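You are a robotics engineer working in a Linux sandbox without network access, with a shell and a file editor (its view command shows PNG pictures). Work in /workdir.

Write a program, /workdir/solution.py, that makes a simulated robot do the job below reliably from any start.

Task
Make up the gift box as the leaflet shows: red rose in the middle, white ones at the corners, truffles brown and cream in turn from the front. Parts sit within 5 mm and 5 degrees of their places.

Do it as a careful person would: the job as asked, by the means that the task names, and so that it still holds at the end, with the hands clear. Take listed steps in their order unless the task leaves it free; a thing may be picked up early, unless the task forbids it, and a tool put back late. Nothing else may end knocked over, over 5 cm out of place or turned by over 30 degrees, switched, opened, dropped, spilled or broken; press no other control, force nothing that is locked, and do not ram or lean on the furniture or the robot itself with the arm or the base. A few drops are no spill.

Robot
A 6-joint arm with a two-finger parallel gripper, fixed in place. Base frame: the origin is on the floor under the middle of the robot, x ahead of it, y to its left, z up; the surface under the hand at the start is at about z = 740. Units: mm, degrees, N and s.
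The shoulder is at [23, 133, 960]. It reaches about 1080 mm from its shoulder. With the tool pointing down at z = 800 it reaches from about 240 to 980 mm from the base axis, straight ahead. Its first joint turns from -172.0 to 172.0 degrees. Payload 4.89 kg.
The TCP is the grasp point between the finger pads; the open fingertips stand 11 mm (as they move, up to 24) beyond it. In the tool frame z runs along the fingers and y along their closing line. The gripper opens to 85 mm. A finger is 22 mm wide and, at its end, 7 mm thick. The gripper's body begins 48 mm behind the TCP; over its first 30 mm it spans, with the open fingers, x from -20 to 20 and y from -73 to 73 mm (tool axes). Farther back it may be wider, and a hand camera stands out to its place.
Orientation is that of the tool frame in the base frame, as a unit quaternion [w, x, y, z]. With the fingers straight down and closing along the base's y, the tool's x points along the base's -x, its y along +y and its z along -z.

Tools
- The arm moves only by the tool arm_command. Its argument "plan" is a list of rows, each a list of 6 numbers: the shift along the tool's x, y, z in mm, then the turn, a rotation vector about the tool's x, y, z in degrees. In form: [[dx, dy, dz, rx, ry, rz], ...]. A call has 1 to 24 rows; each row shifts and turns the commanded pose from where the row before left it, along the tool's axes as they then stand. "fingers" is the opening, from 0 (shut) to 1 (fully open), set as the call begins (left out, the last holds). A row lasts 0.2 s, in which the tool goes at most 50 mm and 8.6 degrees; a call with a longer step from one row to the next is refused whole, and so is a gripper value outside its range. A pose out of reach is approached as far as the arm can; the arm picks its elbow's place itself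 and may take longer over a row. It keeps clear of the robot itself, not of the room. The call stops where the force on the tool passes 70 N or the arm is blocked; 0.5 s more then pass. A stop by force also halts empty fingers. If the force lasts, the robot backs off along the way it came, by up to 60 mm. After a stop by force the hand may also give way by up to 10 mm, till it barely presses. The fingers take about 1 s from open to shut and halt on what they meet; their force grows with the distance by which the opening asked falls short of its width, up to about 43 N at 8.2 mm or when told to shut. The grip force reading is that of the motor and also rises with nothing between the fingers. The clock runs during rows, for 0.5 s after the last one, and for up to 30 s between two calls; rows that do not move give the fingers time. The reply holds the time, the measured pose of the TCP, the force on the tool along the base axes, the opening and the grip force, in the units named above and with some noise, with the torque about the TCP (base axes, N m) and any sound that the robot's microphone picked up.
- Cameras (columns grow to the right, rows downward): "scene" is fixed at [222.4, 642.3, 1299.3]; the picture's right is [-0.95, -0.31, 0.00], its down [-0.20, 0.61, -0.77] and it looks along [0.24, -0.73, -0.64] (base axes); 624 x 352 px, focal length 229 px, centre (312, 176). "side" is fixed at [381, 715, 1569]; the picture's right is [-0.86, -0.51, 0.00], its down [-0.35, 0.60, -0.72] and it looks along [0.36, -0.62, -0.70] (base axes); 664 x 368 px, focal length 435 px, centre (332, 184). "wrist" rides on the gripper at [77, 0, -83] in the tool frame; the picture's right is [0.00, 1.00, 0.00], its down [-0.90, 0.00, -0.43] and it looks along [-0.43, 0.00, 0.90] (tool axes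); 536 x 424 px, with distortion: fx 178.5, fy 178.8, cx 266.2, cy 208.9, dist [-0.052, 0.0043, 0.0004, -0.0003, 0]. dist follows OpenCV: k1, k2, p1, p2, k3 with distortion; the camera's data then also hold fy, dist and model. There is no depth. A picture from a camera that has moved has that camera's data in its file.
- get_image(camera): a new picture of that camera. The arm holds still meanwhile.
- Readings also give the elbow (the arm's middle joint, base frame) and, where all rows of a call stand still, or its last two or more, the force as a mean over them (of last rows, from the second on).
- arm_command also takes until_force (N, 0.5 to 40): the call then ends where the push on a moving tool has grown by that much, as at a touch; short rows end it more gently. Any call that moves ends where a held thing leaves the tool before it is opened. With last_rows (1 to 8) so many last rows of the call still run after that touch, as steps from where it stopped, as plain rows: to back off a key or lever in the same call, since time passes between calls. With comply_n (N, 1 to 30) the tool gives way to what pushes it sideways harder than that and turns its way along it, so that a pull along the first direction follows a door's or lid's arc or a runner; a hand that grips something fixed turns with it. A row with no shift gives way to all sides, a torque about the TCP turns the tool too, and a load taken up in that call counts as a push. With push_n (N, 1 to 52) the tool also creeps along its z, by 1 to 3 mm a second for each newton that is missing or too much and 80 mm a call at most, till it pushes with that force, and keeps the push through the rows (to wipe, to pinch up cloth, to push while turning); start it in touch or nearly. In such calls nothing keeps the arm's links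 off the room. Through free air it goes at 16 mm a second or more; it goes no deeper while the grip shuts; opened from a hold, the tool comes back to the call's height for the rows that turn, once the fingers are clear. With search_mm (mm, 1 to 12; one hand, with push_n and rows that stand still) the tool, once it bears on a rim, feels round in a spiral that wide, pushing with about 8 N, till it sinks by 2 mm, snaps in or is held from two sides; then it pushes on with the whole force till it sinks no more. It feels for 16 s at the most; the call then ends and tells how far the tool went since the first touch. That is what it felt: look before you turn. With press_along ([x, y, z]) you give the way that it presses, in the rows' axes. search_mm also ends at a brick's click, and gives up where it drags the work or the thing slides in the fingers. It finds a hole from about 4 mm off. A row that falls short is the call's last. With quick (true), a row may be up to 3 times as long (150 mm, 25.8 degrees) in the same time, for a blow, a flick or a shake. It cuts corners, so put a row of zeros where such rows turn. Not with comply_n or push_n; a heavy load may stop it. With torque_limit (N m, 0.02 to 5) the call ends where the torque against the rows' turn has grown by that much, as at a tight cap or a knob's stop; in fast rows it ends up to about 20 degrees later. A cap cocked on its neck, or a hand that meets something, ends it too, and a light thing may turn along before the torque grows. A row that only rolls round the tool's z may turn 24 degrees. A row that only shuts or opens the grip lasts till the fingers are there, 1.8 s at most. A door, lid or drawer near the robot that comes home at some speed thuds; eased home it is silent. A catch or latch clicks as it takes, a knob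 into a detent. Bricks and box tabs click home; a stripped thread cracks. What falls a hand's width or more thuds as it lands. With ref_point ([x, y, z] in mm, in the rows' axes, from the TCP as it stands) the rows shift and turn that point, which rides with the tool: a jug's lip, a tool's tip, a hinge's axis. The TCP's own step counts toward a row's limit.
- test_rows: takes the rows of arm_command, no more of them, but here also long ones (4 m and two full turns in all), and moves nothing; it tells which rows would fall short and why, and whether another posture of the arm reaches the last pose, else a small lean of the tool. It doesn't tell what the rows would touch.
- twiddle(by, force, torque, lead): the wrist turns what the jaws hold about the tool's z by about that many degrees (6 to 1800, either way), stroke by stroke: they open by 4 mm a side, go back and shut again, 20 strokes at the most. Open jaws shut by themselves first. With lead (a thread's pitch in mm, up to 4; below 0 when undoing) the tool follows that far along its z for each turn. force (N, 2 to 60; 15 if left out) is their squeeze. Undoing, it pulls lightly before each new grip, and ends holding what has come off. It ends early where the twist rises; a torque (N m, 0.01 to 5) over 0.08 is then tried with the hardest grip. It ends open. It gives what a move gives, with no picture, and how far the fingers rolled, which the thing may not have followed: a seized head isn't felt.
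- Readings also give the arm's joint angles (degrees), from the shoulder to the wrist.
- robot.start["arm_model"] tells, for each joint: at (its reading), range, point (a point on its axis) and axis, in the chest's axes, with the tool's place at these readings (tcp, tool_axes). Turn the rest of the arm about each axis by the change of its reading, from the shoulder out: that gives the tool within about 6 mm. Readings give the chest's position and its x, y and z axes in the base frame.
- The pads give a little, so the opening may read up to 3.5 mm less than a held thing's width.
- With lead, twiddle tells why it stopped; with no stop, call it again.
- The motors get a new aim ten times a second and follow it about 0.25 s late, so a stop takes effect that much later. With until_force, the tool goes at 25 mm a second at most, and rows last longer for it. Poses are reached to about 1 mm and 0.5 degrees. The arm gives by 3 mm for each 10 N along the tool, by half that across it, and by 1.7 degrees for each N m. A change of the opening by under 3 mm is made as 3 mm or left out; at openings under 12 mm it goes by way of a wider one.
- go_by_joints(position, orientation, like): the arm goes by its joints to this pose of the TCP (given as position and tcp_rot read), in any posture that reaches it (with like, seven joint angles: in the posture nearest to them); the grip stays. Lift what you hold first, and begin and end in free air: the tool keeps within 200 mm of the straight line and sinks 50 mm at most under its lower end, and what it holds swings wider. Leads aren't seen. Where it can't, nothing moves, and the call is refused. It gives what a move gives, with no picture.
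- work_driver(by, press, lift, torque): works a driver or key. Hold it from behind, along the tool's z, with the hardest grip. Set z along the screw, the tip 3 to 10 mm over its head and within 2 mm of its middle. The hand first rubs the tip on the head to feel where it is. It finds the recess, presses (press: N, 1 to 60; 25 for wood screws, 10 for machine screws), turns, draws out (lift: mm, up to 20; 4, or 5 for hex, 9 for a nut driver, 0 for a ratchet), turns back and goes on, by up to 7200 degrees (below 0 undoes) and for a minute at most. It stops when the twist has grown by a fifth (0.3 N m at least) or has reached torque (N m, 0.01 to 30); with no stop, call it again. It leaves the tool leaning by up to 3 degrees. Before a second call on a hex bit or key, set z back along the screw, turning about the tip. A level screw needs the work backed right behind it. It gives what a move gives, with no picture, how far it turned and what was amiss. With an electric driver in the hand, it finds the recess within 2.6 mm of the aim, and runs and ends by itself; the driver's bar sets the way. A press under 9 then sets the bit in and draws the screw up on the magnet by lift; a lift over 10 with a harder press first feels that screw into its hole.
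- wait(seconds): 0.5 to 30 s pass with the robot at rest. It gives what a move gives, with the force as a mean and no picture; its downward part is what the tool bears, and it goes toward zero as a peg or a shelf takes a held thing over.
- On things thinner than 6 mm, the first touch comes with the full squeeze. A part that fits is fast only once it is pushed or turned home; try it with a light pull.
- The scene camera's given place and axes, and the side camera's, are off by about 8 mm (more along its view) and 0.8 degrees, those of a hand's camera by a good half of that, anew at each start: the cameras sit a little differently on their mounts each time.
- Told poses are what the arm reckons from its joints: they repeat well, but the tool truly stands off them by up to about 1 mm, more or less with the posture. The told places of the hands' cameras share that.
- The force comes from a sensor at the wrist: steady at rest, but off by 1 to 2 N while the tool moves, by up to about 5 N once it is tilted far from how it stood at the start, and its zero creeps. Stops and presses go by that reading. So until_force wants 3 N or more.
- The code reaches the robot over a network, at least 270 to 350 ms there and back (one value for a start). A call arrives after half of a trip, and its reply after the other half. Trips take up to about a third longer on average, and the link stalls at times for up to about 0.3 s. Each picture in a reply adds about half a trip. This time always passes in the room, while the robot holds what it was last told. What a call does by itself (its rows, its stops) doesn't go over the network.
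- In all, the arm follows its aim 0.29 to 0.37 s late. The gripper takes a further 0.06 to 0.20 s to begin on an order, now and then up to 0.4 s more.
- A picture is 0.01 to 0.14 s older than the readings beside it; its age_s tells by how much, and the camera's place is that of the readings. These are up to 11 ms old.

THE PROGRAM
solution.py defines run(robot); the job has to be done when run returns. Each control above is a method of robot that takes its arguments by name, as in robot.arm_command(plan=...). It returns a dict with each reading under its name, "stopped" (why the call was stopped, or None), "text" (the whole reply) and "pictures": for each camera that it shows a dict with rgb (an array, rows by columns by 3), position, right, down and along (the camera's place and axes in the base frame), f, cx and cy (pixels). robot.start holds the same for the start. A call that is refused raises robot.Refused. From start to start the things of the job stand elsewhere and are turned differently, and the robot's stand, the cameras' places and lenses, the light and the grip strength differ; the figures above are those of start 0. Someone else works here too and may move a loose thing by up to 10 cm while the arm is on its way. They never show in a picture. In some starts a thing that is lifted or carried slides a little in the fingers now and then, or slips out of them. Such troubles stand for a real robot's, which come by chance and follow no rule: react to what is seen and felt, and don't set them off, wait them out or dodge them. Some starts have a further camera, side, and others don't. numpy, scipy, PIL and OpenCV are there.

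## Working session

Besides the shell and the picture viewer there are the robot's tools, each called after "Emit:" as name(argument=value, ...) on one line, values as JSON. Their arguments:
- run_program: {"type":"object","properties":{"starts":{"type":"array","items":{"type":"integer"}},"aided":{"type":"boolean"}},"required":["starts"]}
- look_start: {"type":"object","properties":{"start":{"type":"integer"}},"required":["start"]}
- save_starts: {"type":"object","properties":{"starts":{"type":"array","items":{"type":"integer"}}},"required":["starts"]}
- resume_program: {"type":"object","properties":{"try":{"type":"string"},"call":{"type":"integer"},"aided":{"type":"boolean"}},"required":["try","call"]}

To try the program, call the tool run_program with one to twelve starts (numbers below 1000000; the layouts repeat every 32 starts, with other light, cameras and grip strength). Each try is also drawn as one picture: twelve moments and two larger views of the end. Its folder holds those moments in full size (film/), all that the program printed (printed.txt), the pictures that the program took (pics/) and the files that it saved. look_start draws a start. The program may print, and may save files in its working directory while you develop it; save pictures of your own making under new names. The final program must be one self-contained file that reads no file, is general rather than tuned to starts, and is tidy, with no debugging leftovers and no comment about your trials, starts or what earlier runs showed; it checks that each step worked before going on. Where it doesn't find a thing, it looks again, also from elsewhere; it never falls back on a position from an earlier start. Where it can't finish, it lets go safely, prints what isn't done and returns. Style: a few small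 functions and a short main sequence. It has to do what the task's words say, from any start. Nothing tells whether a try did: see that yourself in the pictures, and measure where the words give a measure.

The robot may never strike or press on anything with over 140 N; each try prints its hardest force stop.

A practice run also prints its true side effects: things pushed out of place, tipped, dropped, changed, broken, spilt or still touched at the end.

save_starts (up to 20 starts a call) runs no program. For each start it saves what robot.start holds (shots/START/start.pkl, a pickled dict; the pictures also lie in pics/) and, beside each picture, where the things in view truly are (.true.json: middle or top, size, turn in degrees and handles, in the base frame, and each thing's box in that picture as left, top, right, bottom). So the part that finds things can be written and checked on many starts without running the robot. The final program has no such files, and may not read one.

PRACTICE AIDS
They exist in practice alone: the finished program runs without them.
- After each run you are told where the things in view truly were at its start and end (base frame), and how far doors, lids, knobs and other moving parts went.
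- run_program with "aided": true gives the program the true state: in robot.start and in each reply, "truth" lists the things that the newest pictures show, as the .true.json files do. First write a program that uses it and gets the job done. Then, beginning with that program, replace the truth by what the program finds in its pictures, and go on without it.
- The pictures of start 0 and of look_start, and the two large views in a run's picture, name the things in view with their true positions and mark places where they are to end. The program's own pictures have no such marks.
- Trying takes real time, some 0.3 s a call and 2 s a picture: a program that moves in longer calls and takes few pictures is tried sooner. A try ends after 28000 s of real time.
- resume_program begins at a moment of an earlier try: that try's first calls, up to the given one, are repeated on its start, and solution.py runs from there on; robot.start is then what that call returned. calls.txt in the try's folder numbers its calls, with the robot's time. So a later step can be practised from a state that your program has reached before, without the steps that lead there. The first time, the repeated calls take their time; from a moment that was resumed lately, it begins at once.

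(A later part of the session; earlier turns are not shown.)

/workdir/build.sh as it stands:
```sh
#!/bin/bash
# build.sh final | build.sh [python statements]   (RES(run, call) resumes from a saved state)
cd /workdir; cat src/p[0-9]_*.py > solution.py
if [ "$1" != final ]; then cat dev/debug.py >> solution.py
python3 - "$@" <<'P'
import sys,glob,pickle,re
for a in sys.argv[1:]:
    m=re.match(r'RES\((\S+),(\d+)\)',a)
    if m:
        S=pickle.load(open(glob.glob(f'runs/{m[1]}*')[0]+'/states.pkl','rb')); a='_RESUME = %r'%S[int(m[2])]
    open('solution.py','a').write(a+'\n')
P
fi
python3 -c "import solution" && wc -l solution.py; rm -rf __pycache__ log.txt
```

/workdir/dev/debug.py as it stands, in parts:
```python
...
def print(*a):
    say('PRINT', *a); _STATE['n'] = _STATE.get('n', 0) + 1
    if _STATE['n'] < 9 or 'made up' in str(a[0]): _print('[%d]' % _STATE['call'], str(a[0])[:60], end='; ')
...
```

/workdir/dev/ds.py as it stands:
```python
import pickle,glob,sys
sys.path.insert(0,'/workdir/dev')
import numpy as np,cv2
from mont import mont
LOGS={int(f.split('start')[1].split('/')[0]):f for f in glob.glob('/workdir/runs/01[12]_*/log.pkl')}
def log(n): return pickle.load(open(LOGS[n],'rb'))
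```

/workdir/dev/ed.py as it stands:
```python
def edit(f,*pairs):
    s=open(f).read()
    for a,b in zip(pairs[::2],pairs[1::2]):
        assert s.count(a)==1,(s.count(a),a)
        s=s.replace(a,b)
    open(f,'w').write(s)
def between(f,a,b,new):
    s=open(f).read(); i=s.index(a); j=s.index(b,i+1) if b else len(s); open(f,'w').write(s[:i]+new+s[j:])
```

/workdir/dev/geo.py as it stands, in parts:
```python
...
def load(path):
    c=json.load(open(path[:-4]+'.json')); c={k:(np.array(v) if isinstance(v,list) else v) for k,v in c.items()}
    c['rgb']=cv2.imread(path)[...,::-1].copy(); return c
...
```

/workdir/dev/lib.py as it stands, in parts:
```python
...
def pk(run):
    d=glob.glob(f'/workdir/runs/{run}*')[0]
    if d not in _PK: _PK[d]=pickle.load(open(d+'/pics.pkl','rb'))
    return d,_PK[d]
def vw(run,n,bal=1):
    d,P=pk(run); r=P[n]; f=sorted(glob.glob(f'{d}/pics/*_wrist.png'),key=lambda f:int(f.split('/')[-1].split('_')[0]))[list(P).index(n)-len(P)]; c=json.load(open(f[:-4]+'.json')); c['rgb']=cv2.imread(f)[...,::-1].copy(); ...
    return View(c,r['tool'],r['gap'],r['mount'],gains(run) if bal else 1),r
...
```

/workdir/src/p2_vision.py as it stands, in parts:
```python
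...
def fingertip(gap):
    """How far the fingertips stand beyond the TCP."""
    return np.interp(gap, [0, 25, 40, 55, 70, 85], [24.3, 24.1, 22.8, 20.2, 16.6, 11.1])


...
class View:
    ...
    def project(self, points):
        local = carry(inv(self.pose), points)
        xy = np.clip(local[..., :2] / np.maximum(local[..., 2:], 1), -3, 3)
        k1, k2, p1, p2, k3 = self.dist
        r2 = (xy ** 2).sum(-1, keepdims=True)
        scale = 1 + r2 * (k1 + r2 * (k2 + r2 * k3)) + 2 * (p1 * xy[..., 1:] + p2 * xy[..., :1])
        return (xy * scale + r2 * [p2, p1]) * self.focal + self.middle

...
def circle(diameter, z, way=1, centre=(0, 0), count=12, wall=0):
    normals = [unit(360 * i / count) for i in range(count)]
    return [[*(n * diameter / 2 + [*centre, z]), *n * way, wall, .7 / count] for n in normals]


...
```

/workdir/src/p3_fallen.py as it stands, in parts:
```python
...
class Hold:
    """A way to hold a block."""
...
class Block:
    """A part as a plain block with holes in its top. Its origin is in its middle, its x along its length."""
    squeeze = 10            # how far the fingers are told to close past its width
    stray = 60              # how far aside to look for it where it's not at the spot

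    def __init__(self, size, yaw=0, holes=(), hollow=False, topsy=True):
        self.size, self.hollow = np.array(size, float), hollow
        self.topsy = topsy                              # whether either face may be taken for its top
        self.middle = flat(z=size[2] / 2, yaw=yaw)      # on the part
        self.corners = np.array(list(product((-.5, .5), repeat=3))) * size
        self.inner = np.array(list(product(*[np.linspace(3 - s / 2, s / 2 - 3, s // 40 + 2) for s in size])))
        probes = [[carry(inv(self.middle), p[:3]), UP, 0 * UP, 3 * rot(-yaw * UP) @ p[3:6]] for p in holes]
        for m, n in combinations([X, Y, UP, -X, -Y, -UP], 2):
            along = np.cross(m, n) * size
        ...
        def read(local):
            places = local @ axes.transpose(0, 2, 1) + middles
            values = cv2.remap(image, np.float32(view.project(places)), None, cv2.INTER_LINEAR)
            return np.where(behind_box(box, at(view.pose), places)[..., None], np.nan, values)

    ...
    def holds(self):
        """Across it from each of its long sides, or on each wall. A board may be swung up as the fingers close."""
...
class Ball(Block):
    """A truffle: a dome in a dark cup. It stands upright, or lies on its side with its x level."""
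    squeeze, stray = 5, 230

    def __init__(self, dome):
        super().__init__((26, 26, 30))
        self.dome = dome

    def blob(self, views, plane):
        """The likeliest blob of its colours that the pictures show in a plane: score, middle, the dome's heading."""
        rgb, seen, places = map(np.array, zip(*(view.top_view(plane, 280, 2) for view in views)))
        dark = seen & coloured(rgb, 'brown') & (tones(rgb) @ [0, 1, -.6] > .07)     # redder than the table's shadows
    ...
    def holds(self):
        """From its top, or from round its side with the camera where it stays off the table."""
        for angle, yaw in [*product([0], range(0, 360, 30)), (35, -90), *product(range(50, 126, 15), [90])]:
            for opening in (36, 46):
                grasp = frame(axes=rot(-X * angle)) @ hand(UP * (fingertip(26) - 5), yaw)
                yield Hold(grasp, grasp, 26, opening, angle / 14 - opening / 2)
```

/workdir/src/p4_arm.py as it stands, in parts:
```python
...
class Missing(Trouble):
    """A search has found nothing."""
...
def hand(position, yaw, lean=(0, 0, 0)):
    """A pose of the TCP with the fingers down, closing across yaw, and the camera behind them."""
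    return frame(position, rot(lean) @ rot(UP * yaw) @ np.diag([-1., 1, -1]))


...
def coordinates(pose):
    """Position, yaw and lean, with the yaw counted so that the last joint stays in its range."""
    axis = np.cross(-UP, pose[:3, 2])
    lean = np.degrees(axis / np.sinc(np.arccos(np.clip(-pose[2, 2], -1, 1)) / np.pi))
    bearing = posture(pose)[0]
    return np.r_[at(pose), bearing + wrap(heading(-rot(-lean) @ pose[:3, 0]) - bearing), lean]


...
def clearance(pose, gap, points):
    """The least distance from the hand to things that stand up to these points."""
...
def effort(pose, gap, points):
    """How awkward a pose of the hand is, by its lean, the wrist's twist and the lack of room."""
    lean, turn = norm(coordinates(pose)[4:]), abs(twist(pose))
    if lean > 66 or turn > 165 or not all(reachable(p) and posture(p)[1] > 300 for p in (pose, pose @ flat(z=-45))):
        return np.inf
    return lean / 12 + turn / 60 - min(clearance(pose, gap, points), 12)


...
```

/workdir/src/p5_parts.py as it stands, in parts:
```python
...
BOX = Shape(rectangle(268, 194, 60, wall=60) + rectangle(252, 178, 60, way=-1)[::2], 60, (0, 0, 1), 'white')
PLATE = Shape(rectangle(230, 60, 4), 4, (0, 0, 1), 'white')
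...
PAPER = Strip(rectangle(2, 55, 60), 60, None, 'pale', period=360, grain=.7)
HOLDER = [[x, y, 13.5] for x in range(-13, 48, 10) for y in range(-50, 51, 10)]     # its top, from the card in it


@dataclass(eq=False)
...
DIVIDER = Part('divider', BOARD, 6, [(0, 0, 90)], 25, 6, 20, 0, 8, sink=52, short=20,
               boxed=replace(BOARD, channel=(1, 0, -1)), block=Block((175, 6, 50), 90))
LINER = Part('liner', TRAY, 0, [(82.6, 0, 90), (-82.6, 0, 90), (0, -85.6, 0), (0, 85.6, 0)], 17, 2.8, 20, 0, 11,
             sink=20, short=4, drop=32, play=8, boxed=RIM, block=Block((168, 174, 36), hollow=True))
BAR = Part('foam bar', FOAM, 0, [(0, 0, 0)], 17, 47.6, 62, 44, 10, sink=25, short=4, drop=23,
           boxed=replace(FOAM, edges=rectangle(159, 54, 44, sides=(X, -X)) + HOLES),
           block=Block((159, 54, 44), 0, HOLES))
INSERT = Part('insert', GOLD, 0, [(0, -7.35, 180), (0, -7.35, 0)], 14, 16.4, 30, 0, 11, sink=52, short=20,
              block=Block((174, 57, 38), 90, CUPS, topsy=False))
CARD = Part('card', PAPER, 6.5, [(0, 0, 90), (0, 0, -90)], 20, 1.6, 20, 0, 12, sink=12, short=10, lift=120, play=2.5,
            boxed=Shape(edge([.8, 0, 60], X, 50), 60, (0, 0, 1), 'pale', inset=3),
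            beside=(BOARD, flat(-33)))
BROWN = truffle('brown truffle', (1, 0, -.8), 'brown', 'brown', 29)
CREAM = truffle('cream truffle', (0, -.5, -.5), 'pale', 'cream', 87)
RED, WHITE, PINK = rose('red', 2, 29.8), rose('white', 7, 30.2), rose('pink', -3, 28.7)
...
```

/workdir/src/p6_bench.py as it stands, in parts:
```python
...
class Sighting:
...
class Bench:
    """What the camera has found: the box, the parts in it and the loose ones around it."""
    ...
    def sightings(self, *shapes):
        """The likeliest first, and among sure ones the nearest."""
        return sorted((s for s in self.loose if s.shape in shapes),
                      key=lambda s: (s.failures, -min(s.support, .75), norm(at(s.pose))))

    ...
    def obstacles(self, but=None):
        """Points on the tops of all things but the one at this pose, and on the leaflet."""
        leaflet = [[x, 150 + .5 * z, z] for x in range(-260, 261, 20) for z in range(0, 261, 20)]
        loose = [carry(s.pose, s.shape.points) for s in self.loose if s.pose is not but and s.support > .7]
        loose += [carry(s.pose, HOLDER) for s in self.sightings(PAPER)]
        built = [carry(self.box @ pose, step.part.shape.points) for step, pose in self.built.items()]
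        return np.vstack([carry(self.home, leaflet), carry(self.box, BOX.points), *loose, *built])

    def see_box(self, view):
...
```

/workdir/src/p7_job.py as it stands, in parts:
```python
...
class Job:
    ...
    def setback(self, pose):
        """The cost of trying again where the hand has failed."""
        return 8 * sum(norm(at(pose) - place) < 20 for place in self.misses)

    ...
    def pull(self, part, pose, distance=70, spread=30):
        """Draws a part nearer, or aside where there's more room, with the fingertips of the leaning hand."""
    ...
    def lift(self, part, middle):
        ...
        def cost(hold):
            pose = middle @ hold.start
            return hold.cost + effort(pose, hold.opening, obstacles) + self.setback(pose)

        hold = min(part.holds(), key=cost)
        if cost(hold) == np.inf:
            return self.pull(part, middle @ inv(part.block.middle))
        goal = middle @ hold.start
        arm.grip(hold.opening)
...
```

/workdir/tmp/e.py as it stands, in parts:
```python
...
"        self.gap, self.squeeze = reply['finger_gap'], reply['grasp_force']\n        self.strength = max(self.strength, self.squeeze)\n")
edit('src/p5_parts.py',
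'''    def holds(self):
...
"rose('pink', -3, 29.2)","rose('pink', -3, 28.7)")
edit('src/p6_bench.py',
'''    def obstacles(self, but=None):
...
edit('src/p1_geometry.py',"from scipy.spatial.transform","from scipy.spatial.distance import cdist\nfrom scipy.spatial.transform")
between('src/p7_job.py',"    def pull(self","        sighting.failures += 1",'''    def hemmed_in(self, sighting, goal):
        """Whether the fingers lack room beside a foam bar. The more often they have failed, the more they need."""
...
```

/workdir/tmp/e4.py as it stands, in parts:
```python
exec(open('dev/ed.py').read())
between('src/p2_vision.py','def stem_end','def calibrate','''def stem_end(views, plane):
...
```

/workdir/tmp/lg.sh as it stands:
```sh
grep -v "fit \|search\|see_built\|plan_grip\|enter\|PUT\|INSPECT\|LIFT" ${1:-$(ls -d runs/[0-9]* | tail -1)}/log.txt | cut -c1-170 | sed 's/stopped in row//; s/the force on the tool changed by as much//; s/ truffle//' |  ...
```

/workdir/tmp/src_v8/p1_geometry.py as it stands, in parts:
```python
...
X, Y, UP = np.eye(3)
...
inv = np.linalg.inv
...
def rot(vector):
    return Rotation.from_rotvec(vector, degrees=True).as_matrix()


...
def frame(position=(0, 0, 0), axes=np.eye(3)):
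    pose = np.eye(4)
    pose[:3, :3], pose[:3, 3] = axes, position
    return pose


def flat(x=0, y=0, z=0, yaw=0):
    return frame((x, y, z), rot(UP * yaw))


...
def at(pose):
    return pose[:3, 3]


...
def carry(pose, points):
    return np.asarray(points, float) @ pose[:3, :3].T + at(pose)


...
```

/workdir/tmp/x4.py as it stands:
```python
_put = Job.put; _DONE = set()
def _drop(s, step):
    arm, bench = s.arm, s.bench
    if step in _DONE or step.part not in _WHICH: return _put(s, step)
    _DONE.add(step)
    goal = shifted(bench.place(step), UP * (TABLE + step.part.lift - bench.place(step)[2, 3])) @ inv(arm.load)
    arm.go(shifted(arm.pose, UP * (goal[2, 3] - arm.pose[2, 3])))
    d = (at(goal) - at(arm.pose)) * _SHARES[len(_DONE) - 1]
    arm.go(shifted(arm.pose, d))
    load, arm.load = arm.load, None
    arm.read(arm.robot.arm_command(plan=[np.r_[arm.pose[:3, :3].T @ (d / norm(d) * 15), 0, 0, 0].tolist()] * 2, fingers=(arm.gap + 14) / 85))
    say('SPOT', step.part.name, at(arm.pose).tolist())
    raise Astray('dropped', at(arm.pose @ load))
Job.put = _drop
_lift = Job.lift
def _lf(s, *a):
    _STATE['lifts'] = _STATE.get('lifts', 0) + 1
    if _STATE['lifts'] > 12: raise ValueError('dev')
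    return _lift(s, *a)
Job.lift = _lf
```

View /workdir/tmp/v.png

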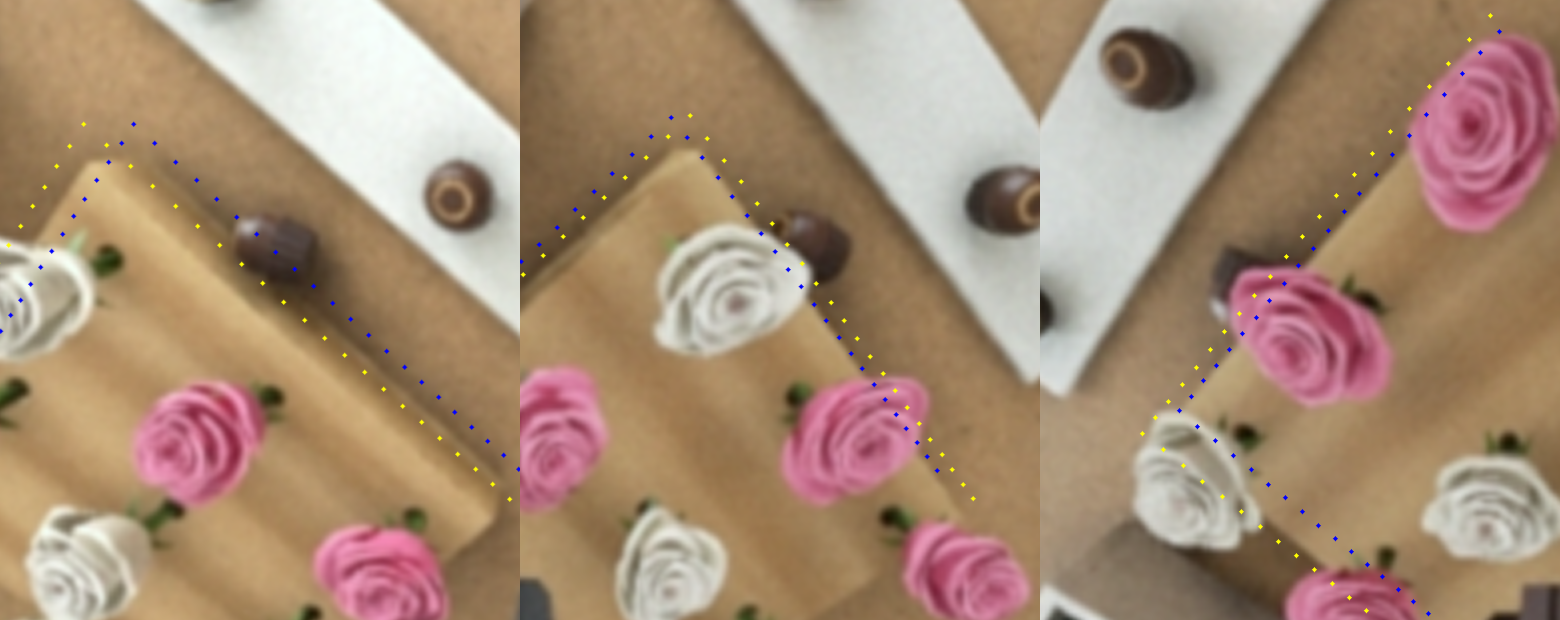

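```bash
cd /workdir && python3 - <<'E'
exec(open('dev/ed.py').read())
edit('src/p3_fallen.py', """    stray = 60              # how far aside to look for it where it's not at the spot
""", """    stray = 60              # how far aside to look for it where it's not at the spot
    room = -np.inf          # the least clearance with which the hand goes for it
""", "    squeeze, stray = 5, 230\n", "    squeeze, stray, room = 5, 230, 0\n")
between('src/p3_fallen.py', '''        """From its top, or from round''', None, '''        """From its top, or from round its side. Where it's hemmed in, any pinch from above will do to move it."""
        for angle, yaw, x in [*product([0, 80], range(0, 360, 15), (0, 5, -5)), (35, -90, 0),
                              *product(range(50, 126, 15), [90], [0])]:
            top = hand(UP * (fingertip(26) - 5), yaw) @ flat(x)
            grasp, rightable = frame(axes=rot(-X * angle)) @ top, angle != 80 or yaw == 90
            for opening in (38, 46):
                cost = angle / 14 - opening / 2 + abs(x) / 2 + 9 * (not rightable)
                yield Hold(grasp, grasp if rightable else top, 26, opening, cost)


''')
edit('src/p6_bench.py', """        loose += [carry(s.pose, HOLDER) for s in self.sightings(PAPER)]
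""", """        loose += [carry(s.pose, HOLDER) for s in self.sightings(PAPER)]
        roses = [at(s.pose) for s in self.sightings(RED.shape, WHITE.shape, PINK.shape) if s.support > .7]
        loose += [(a + b) / 2 + STAND for a, b in product(roses, roses)]
""")
edit('src/p5_parts.py', """# its top, from the card in it
""", """# its top, from the card in it
STAND = np.array(circle(60, 25))[:, :3]                                             # its top, round a rose in it
""")
edit('src/p7_job.py', """            return hold.cost + effort(pose, hold.opening, obstacles) + self.setback(pose)

        hold = min(part.holds(), key=cost)
        if cost(hold) == np.inf:
            return self.pull(part, middle @ inv(part.block.middle))
""", """            cramped = clearance(pose, hold.opening, obstacles) < part.block.room
            return hold.cost + effort(pose, hold.opening, obstacles) + self.setback(pose) + 1000 * cramped

        hold = min(part.holds(), key=cost)
        if cost(hold) == np.inf:
            return self.pull(part, middle @ inv(part.block.middle))
        if cost(hold) > 500:
            raise Missing(f'no hold on the fallen {part.name} leaves the hand room')
""")
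E
tail -c 300 src/p3_fallen.py | cat -A | tail -5
cat > tmp/t4.py <<'E'
exec(open('dev/lib.py').read())
run='067_start311'; d,P=pk(run)
S=pickle.load(open(d+'/states.pkl','rb')); st=pickle.loads(S[0])
SH=[BOX, PLATE] + [p.shape for p in (DIVIDER, LINER, BAR, INSERT, CARD, BROWN, CREAM, RED, WHITE, PINK)]
b=Bench(None); b.box,b.home=st['box'],st['home']; b.loose=[Sighting(SH[i],p,q) for i,p,q in st['loose']]
print([(s.shape.colour,at(s.pose).round(),round(s.support,2)) for s in b.loose])
steps=np.arange(-160,161,8)
for middle in (flat(663.5,330.3,761,-26)@frame(axes=rot(X*80)),flat(665,331,757,-59)@frame(axes=rot(X*80)),flat(665,331,753,0)@frame(axes=rot(X*80)),flat(640,-200,753,30)@frame(axes=rot(X*80)),flat(640,-200,753,130)@frame(axes=rot(X*80)),flat(665,331,753,0)):
    obstacles=np.vstack([b.obstacles(),carry(flat(*at(middle)[:2],730),list(product(steps,steps,[0])))])
    t=time.time()
    H=sorted(BROWN.holds(),key=lambda h:h.cost+effort(middle@h.start,h.opening,obstacles)+1000*(clearance(middle@h.start,h.opening,obstacles)<0))
    for h in H[:2]: print(coordinates(middle@h.start),h.opening,round(clearance(middle@h.start,h.opening,obstacles),1),np.allclose(h.start,h.end))
    print(time.time()-t)
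E
python3 tmp/t4.py
```

```text
            for opening in (38, 46):$
                cost = angle / 14 - opening / 2 + abs(x) / 2 + 9 * (not rightable)$
                yield Hold(grasp, grasp if rightable else top, 26, opening, cost)$
$
$
[('wood', array([685., 377., 746.]), np.float64(0.69)), ('white', array([782., 363., 745.]), np.float64(0.96)), ('white', array([851., 363., 745.]), np.float64(0.94)), ('white', array([785., 439., 745.]), np.float64(0.96)), ('pink', array([706., 366., 745.]), np.float64(0.98)), ('pink', array([858., 440., 745.]), np.float64(0.94)), ('pink', array([705., 442., 745.]), np.float64(0.99)), ('white', array([599., 339., 740.]), np.float64(0.94)), ('red', array([858., 283., 745.]), np.float64(0.96)), ('white', array([708., 298., 745.]), np.float64(0.96)), ('pink', array([781., 290., 745.]), np.float64(0.97)), ('white', array([1068., -617.,  740.]), np.float64(0.5)), ('wood', array([ 622., -584.,  746.]), np.float64(0.79)), ('wood', array([ 663., -583.,  746.]), np.float64(0.59)), ('wood', array([ 731., -583.,  746.]), np.float64(0.57)), ('brown', array([597., 368., 744.]), 1), ('brown', array([600., 310., 744.]), 1), ('pale', array([594., 426., 744.]), 1), ('pale', array([603., 252., 744.]), 1), ('pale', array([611., -20., 746.]), 1)]
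[658.51 329.95 780.01   4.    -0.     0.     0.  ] 46 2.1 False
[658.51 329.95 780.01   4.    -0.     0.     0.  ] 38 2.1 False
0.20468616485595703
[ 653.48  324.08  770.44 -149.     23.18  -38.57    0.  ] 38 1.6 True
[660.   330.91 776.01   1.    -0.    -0.     0.  ] 46 1.4 False
0.20227313041687012
[660.   331.   772.01   0.    -0.    -0.     0.  ] 46 0.8 False
[660.   331.   772.01   0.    -0.    -0.     0.  ] 38 0.8 False
0.22403860092163086
[ 640.   -200.    772.01  120.      0.      0.     -0.  ] 46 20.3 True
[ 640.   -200.    772.01  120.      0.      0.     -0.  ] 46 20.3 True
0.22624993324279785
[ 640.   -200.    772.01 -140.      0.     -0.      0.  ] 46 20.3 True
[ 640.   -200.    772.01 -140.      0.     -0.      0.  ] 46 20.3 True
0.19260001182556152
[660.   331.   772.01   0.     0.    -0.     0.  ] 46 0.8 True
[660.   331.   772.01   0.     0.    -0.     0.  ] 38 0.8 True
0.22321128845214844
```

```bash
cd /workdir && sed -i 's/+ 9 \* (not rightable)/+ 5 * (not rightable)/' src/p3_fallen.py && sed -i "s/> 12: raise/> 16: raise/" tmp/x4.py && ./build.sh "RES(058_start311,166)" "$(cat tmp/x4.py)" "_WHICH=(BROWN,CREAM); _SHARES=(.3,.55,.2,.93); _LAST=10"
```

```text
1572 solution.py
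```

Emit:
resume_program(try="058_start311", call=166)

```text
start 311: the program ran to its end; ended at 1302 s after 441 calls; force stops 0; side effects: none; picture: runs/068_start311/film.png
truly, at the start (base frame, mm): wooden gift box middle [797.0, 65.0, 770.0], turned -85.0 degrees; plywood divider middle [645.0, -17.0, 771.0], turned 7.0 degrees; plastic liner middle [656.0, -210.0, 758.0], turned -88.0 degrees; foam bar middle [844.0, -143.0, 762.0], turned -4.0 degrees; foam bar middle [882.0, -268.0, 762.0], turned -9.0 degrees; foam bar middle [838.0, -408.0, 762.0], turned 79.0 degrees; short rose middle [788.0, 438.0, 795.0], turned -91.0 degrees; short rose middle [864.0, 439.0, 795.0], turned -51.0 degrees; short rose middle [709.0, 290.0, 795.0], turned -11.0 degrees; short rose middle [783.0, 289.0, 795.0], turned 29.0 degrees; short rose middle [861.0, 284.0, 795.0], turned 69.0 degrees; short rose middle [709.0, 440.0, 795.0], turned 109.0 degrees; short rose middle [860.0, 361.0, 795.0], turned 149.0 degrees; short rose middle [709.0, 364.0, 795.0], turned -171.0 degrees; short rose middle [785.0, 362.0, 795.0], turned -131.0 degrees; truffle insert middle [659.0, -366.0, 765.0], turned -79.0 degrees
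truly, at the end (base frame, mm): wooden gift box middle [797.0, 65.0, 770.0], turned -85.0 degrees; plywood divider middle [801.0, 10.0, 773.0], turned 95.0 degrees; plastic liner middle [793.0, 103.0, 766.0], turned -84.0 degrees; foam bar middle [739.0, 97.0, 774.0], turned 95.0 degrees; foam bar middle [849.0, 108.0, 774.0], turned 96.0 degrees; foam bar middle [794.0, 103.0, 774.0], turned 96.0 degrees; short rose middle [788.0, 438.0, 795.0], turned -91.0 degrees; short rose middle [864.0, 439.0, 795.0], turned -51.0 degrees; short rose middle [709.0, 290.0, 795.0], turned -11.0 degrees; short rose middle [783.0, 289.0, 795.0], turned 29.0 degrees; short rose middle [861.0, 284.0, 795.0], turned 69.0 degrees; short rose middle [709.0, 440.0, 795.0], turned 109.0 degrees; short rose middle [860.0, 361.0, 795.0], turned 149.0 degrees; short rose middle [709.0, 364.0, 795.0], turned -171.0 degrees; short rose middle [785.0, 362.0, 795.0], turned -131.0 degrees; truffle insert middle [805.0, -29.0, 773.0], turned -84.0 degrees
[14] brown truffle: dropped; [65] cream truffle: dropped; [143] brown truffle: dropped; [275] cream truffle: dropped; [300] cream truffle: the part slipped out of the fingers; [324] cream truffle: the part slipped out of the fingers; [348] cream truffle: the part slipped out of the fingers; [373] cream truffle: the part slipped out of the fingers;
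```

```bash
cd /workdir && bash tmp/lg.sh "" 90
```

```text
[0 0s] INSTALL brown
[10 411s]    grip 21.0 -> 26.0 f11.2 F[0.4, -1.0, 0.8]
[14 418s]    STOP   [655.1, 178.8, 897.5] [0.4, -0.6, -0.2] [0.09, 0.08, -0.01] 40.0
[14 418s] SPOT brown [653.5808121300066, 179.76034853312356, 897.6376989540867]
[14 418s] PRINT brown: dropped
[28 442s]   hunt brown [653.4 179.6 860.1] -> (639.7 205.4 753.0 y-90.3) []
[30 449s]   stands_ready brown (639.7 205.4 753.0 y-90.3) -> True 
[41 470s]    grip 21.0 -> 25.6 f9.6 F[0.7, -1.2, 1.0]
[53 494s] INSTALL cream
[61 513s]    grip 21.0 -> 26.0 f12.1 F[0.8, -0.8, 0.7]
[65 520s] SPOT cream [714.3939070631724, 70.47545717329832, 897.4424284447007]
[65 520s] PRINT cream: dropped
[79 543s]   hunt cream [714.5  70.3 859.9] -> (702.1 95.7 813.0 y161.9) []
[79 543s]   stands_ready cream (702.1 95.7 813.0 y161.9) -> False 
[83 558s]    grip 21.0 -> 25.6 f10.5 F[0.5, -1.0, 1.3]
[84 560s] SET_DOWN cream
[86 570s]    STOP  24:    [657.4, -209.5, 771.3] [0.6, -1.1, 1.0] [0.14, 0.09, 0.02] 25.6
[102 598s]   hunt cream [ 656.  -208.5  753.3] -> (656.5 -205.3 761.0 y164.5) []
[104 605s]   stands_ready cream (656.5 -205.3 761.0 y164.5) -> True 
[115 629s]    grip 21.0 -> 25.2 f9.1 F[0.7, -0.8, 1.4]
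[124 650s]    STOP  19:    [778.6, -32.8, 810.8] [-0.4, -1.1, 0.9] [0.16, -0.03, 0.03] 25.2
[128 656s] INSTALL brown
[139 678s]    grip 21.0 -> 26.0 f11.7 F[0.5, -0.5, 0.9]
[143 684s]    STOP   [657.9, 261.7, 897.9] [0.7, -0.8, 0.0] [0.11, 0.12, 0.01] 40.0
[143 684s] SPOT brown [656.4035033172798, 262.67030613886146, 898.0522099155389]
[143 684s] PRINT brown: dropped
[187 772s]   hunt brown [656.3 262.9 860.5] -> (701.0 -101.1 757.0 y-158.2 t80.0) []
[187 772s]   stands_ready brown (701.0 -101.1 757.0 y-158.2 t80.0) -> False 
[191 788s]    grip 21.0 -> 26.0 f12.4 F[0.2, -0.1, 0.2]
[192 790s] SET_DOWN brown
[192 790s]    lean goal (669.8 -207.0 835.7 y-177.4 t55.0) tw -26
[194 801s]    STOP  23:    [670.7, -207.5, 773.1] [0.1, -1.8, -0.4] [0.06, 0.14, -0.11] 26.0
[210 828s]   hunt brown [ 653.8 -207.3  762.3] -> (643.8 -195.2 753.0 y-87.4 t80.0) []
[210 828s]   stands_ready brown (643.8 -195.2 753.0 y-87.4 t80.0) -> False 
[214 845s]    grip 21.0 -> 25.6 f9.9 F[0.4, -0.5, 0.2]
[215 847s] SET_DOWN brown
[215 847s]    lean goal (669.9 -207.0 835.0 y-177.4 t55.0) tw -26
[217 857s]    STOP  24:    [671.3, -208.3, 768.1] [1.2, -1.3, -1.4] [0.03, 0.41, -0.1] 25.6
[233 884s]   hunt brown [ 654.2 -208.   757.3] -> (666.1 -204.9 753.0 y-114.6) []
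[235 890s]   stands_ready brown (666.1 -204.9 753.0 y-114.6) -> True 
[246 911s]    grip 21.0 -> 25.6 f11.5 F[0.6, -1.7, 0.1]
[259 937s] INSTALL cream
[271 960s]    grip 21.0 -> 26.0 f10.6 F[1.3, -1.0, 0.9]
[275 969s] SPOT cream [850.1185427624583, -18.426513769946034, 896.5680395584009]
[275 969s] PRINT cream: dropped
[293 995s]   hunt cream [850.1 -18.7 859. ] -> (854.9 -16.9 797.0 y169.9 t80.0) []
[293 995s]   stands_ready cream (854.9 -16.9 797.0 y169.9 t80.0) -> False 
[296 1009s]    STOP  15:    [856.7, -18.8, 819.7] [0.6, -1.0, 0.9] [0.13, 0.11, 0.01] 46.4
[298 1013s]    grip 21.0 -> 22.4 f3.0 F[0.3, -1.1, 3.6]
[299 1014s]    STOP  3: the held thing left the tool; the commande  [856.5, -18.8, 848.1] [0.9, -0.8, -0.1] [0.12, 0.14, -0.01] 20.8
[300 1016s] PRINT cream: the part slipped out of the fingers
[318 1042s]   hunt cream [855.1 -17.8 809.9] -> (854.4 -15.4 801.0 y135.5 t80.0) []
[318 1042s]   stands_ready cream (854.4 -15.4 801.0 y135.5 t80.0) -> False 
[322 1059s]    grip 21.0 -> 23.2 f3.5 F[0.8, -1.3, 2.7]
[323 1061s]    STOP  3: the held thing left the tool; the commande  [856.1, -16.9, 848.1] [0.9, -0.5, -0.8] [0.07, 0.14, -0.01] 21.2
[324 1062s] PRINT cream: the part slipped out of the fingers
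[342 1093s]   hunt cream [844.2 -26.5 825.8] -> (853.1 -15.2 801.0 y146.4) []
[342 1093s]   stands_ready cream (853.1 -15.2 801.0 y146.4) -> False 
[346 1109s]    grip 21.0 -> 23.6 f4.0 F[0.1, -4.0, 2.6]
[347 1110s]    STOP  3: the held thing left the tool; the commande  [853.5, -15.2, 848.7] [1.0, -2.1, -0.3] [0.32, 0.15, -0.01] 21.2
[348 1111s] PRINT cream: the part slipped out of the fingers
[366 1138s]   hunt cream [851.8 -14.1 813.9] -> (854.6 -16.6 797.0 y155.8) []
[366 1138s]   stands_ready cream (854.6 -16.6 797.0 y155.8) -> False 
[369 1151s]    STOP  16:    [856.7, -18.1, 819.6] [1.0, -1.1, 1.0] [0.16, 0.18, 0.04] 45.6
[371 1154s]    grip 21.0 -> 22.0 f2.6 F[0.8, -1.2, 3.1]
[373 1157s] PRINT cream: the part slipped out of the fingers
[391 1184s]   hunt cream [854.9 -16.9 841.8] -> (854.0 -17.1 797.0 y152.3) []
[391 1184s]   stands_ready cream (854.0 -17.1 797.0 y152.3) -> False 
[394 1200s]    STOP  16:    [851.8, -21.8, 819.6] [0.0, -0.7, 1.1] [0.11, 0.01, 0.03] 46.0
[396 1204s]    grip 21.0 -> 24.0 f7.3 F[0.4, -0.3, 0.5]
[397 1206s] SET_DOWN cream
[399 1216s]    STOP  22:    [650.5, -206.5, 786.6] [1.2, -1.3, 1.2] [0.2, 0.11, 0.03] 24.0
[415 1243s]   hunt cream [ 654.  -206.7  762.8] -> (644.1 -209.2 761.0 y151.1) []
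[417 1250s]   stands_ready cream (644.1 -209.2 761.0 y151.1) -> True 
[428 1274s]    grip 21.0 -> 25.2 f10.0 F[0.5, -0.6, 1.4]
[440 1300s] PRINT Stopped, because dev stop. Not done: card, red rose, white rose, white rose, white rose, white rose, pink rose, pink rose, pink rose, pink rose
[441 1302s] END real 504 s
```

```bash
cd /workdir && cp -r src tmp/src_v9 && python3 - <<'E'
exec(open('dev/lib.py').read())
run='068_start311'; d,P=pk(run); ks=sorted(P); ims=[]
for k in ([k for k in ks if k<=293][-3],ks[-1]):
    v,r=vw(run,k); im=cv2.resize(v.rgb[...,::-1].clip(0,255).astype(np.uint8),None,fx=3,fy=3,interpolation=cv2.INTER_CUBIC)
    ims.append(cv2.getRectSubPix(im,(600,500),tuple(v.project(np.array([810,-30,790.]))*3)))
cv2.imwrite('tmp/v.png',np.hstack(ims))
E
./build.sh "RES(058_start297,144)" "_LAST=6"
```

```text
1552 solution.py
```

View /workdir/tmp/v.png

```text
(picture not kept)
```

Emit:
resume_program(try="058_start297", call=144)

```text
start 297: the program ran to its end; ended at 552 s after 90 calls; force stops 0; side effects: none; picture: runs/069_start297/film.png
truly, at the start (base frame, mm): wooden gift box middle [749.0, -88.0, 770.0], turned -91.0 degrees; plywood divider middle [604.0, -75.0, 771.0], turned 14.0 degrees; plastic liner middle [670.0, -354.0, 758.0], turned -92.0 degrees; foam bar middle [856.0, -289.0, 762.0], turned 3.0 degrees; foam bar middle [960.0, -422.0, 762.0], turned 23.0 degrees; foam bar middle [870.0, -586.0, 762.0], turned 107.0 degrees; short rose middle [758.0, 277.0, 795.0], turned -75.0 degrees; short rose middle [831.0, 299.0, 795.0], turned -35.0 degrees; short rose middle [725.0, 112.0, 795.0], turned 5.0 degrees; short rose middle [796.0, 132.0, 795.0], turned 45.0 degrees; short rose middle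 [873.0, 150.0, 795.0], turned 85.0 degrees; short rose middle [682.0, 256.0, 795.0], turned 125.0 degrees; short rose middle [849.0, 224.0, 795.0], turned 165.0 degrees; short rose middle [704.0, 183.0, 795.0], turned -155.0 degrees; short rose middle [777.0, 203.0, 795.0], turned -115.0 degrees; truffle insert middle [693.0, -583.0, 765.0], turned 79.0 degrees
truly, at the end (base frame, mm): wooden gift box middle [749.0, -88.0, 770.0], turned -91.0 degrees; plywood divider middle [747.0, -144.0, 773.0], turned 88.0 degrees; plastic liner middle [751.0, -49.0, 766.0], turned -91.0 degrees; foam bar middle [694.0, -49.0, 774.0], turned -91.0 degrees; foam bar middle [750.0, -50.0, 774.0], turned -91.0 degrees; foam bar middle [807.0, -51.0, 774.0], turned 89.0 degrees; short rose middle [758.0, 277.0, 795.0], turned -75.0 degrees; short rose middle [831.0, 299.0, 795.0], turned -35.0 degrees; short rose middle [725.0, 112.0, 795.0], turned 5.0 degrees; short rose middle [796.0, 132.0, 795.0], turned 45.0 degrees; short rose middle [873.0, 150.0, 795.0], turned 85.0 degrees; short rose middle [682.0, 256.0, 795.0], turned 125.0 degrees; short rose middle [849.0, 224.0, 795.0], turned 165.0 degrees; short rose middle [704.0, 183.0, 795.0], turned -155.0 degrees; short rose middle [777.0, 203.0, 795.0], turned -115.0 degrees; truffle insert middle [747.0, -183.0, 773.0], turned -91.0 degrees
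[89] Stopped, because dev stop. Not done:;
```

```bash
cd /workdir && grep -v "fit \|search" $(ls -d runs/[0-9]* | tail -1)/log.txt | cut -c1-170 | head -50
```

```text
[0 0s] INSTALL foam bar
[2 355s]   see_built v foam bar [4. 4. 0. 0. 0. 4.] -> True (-37.6 -51.8 12.0 y-1.3)
[2 355s]   see_built v foam bar [4. 4. 0. 0. 0. 4.] -> True (-36.8 55.4 12.0 y-0.4)
[3 358s]    grip 14.0 -> 14.4 f0.1 F[-0.1, -0.1, -0.1]
[8 369s]   enter (750.5 -50.1 792.0 y88.7) 28 -> -0.03 
[9 371s]    grip 31.5 -> 31.2 f0.1 F[0.8, 0.0, 1.1]
[10 373s]    grip 18.0 -> 17.9 f0.1 F[0.1, 0.4, 0.2]
[13 377s]   see_built v foam bar [4. 4. 0. 0. 0. 4.] -> True (-36.8 -56.3 12.0 y0.2)
[13 377s]   see_built v foam bar [4. 4. 0. 0. 0. 4.] -> True (-36.8 56.2 12.0 y-0.6)
[15 381s]   plan_grip foam bar green(960.6 -423.2 740.0 y22.8)1.00 -> [None None] 
[15 381s] PULL foam bar (960.6 -423.2 740.0 y22.8)
[16 384s]    grip 0.0 -> 0.0 f17.0 F[-0.1, 0.4, -0.1]
[16 384s]    lean goal (961.4 -423.6 884.1 y-58.5 t34.0) tw -160
[26 409s]   plan_grip foam bar green(938.2 -401.5 740.0 y21.6)1.00 -> [None None] 
[26 409s] PULL foam bar (938.2 -401.5 740.0 y21.6)
[27 411s]    grip 0.0 -> 0.0 f17.6 F[0.3, -0.5, -0.1]
[27 411s]    lean goal (940.5 -402.6 885.0 y-56.8 t30.0) tw -161
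[36 429s]   plan_grip foam bar green(915.9 -381.8 740.0 y21.7)1.00 -> [None None] 
[36 429s] PULL foam bar (915.9 -381.8 740.0 y21.7)
[37 431s]    grip 0.0 -> 0.0 f17.5 F[0.5, 0.1, 0.2]
[37 431s]    lean goal (918.2 -382.9 885.0 y-56.2 t30.0) tw -161
[46 450s]   plan_grip foam bar green(893.1 -362.1 740.0 y21.9)1.00 -> [(893.1 -362.1 788.5 y-158.1) (893.1 -362.1 740.0 y21.9)] 
[47 453s]    grip 62.0 -> 62.1 f0.1 F[-0.2, 0.2, 0.0]
[54 470s]   enter (893.1 -362.0 788.5 y-158.0) 17 -> -0.05 
[55 472s]    grip 44.0 -> 48.0 f13.9 F[-0.6, 0.7, 3.1]
[56 475s] PUT foam bar
[61 490s]    grip 58.0 -> 57.6 f0.0 F[0.5, 0.1, 0.1]
[62 491s] INSPECT foam bar
[64 494s]   see_built v foam bar [4. 4. 0. 0. 0. 4.] -> True (-37.4 -0.0 12.0 y-0.1)
[64 494s] INSTALL insert
[66 499s]   plan_grip insert gold(694.6 -583.1 740.0 y79.1)1.00 -> [(701.9 -584.5 788.2 y79.1) (694.6 -583.1 740.0 y79.1)] 
[67 502s]    grip 30.0 -> 29.6 f0.1 F[0.2, 0.1, -0.1]
[74 517s]   enter (701.9 -584.9 788.2 y79.3) 14 -> 1.26 
[75 519s]    grip 0.0 -> 16.8 f22.9 F[0.4, 0.2, 4.6]
[76 521s] PUT insert
[85 544s]    STOP stopped in row 24: the force on the tool changed by as much   [740.2, -182.3, 798.1] [0.0, 0.0, 0.9] [0.03, -0.01, 0.02] 16.3
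[85 544s]   enter (740.5 -183.0 794.2 y-91.3) 54 -> 4.26 
[86 545s]    grip 27.3 -> 27.5 f0.1 F[-0.1, -0.1, 0.9]
[87 547s] INSPECT insert
[89 550s]   see_built v insert [4. 4. 0. 0. 0. 4.] -> True (95.2 0.1 8.0 y-0.1)
[89 550s] PRINT Stopped, because dev stop. Not done: brown truffle, cream truffle, brown truffle, cream truffle, card, red rose, white rose, white rose, white rose, white
[90 552s] END real 109 s
```

```bash
cd /workdir && ./build.sh
```

```text
1550 solution.py
```

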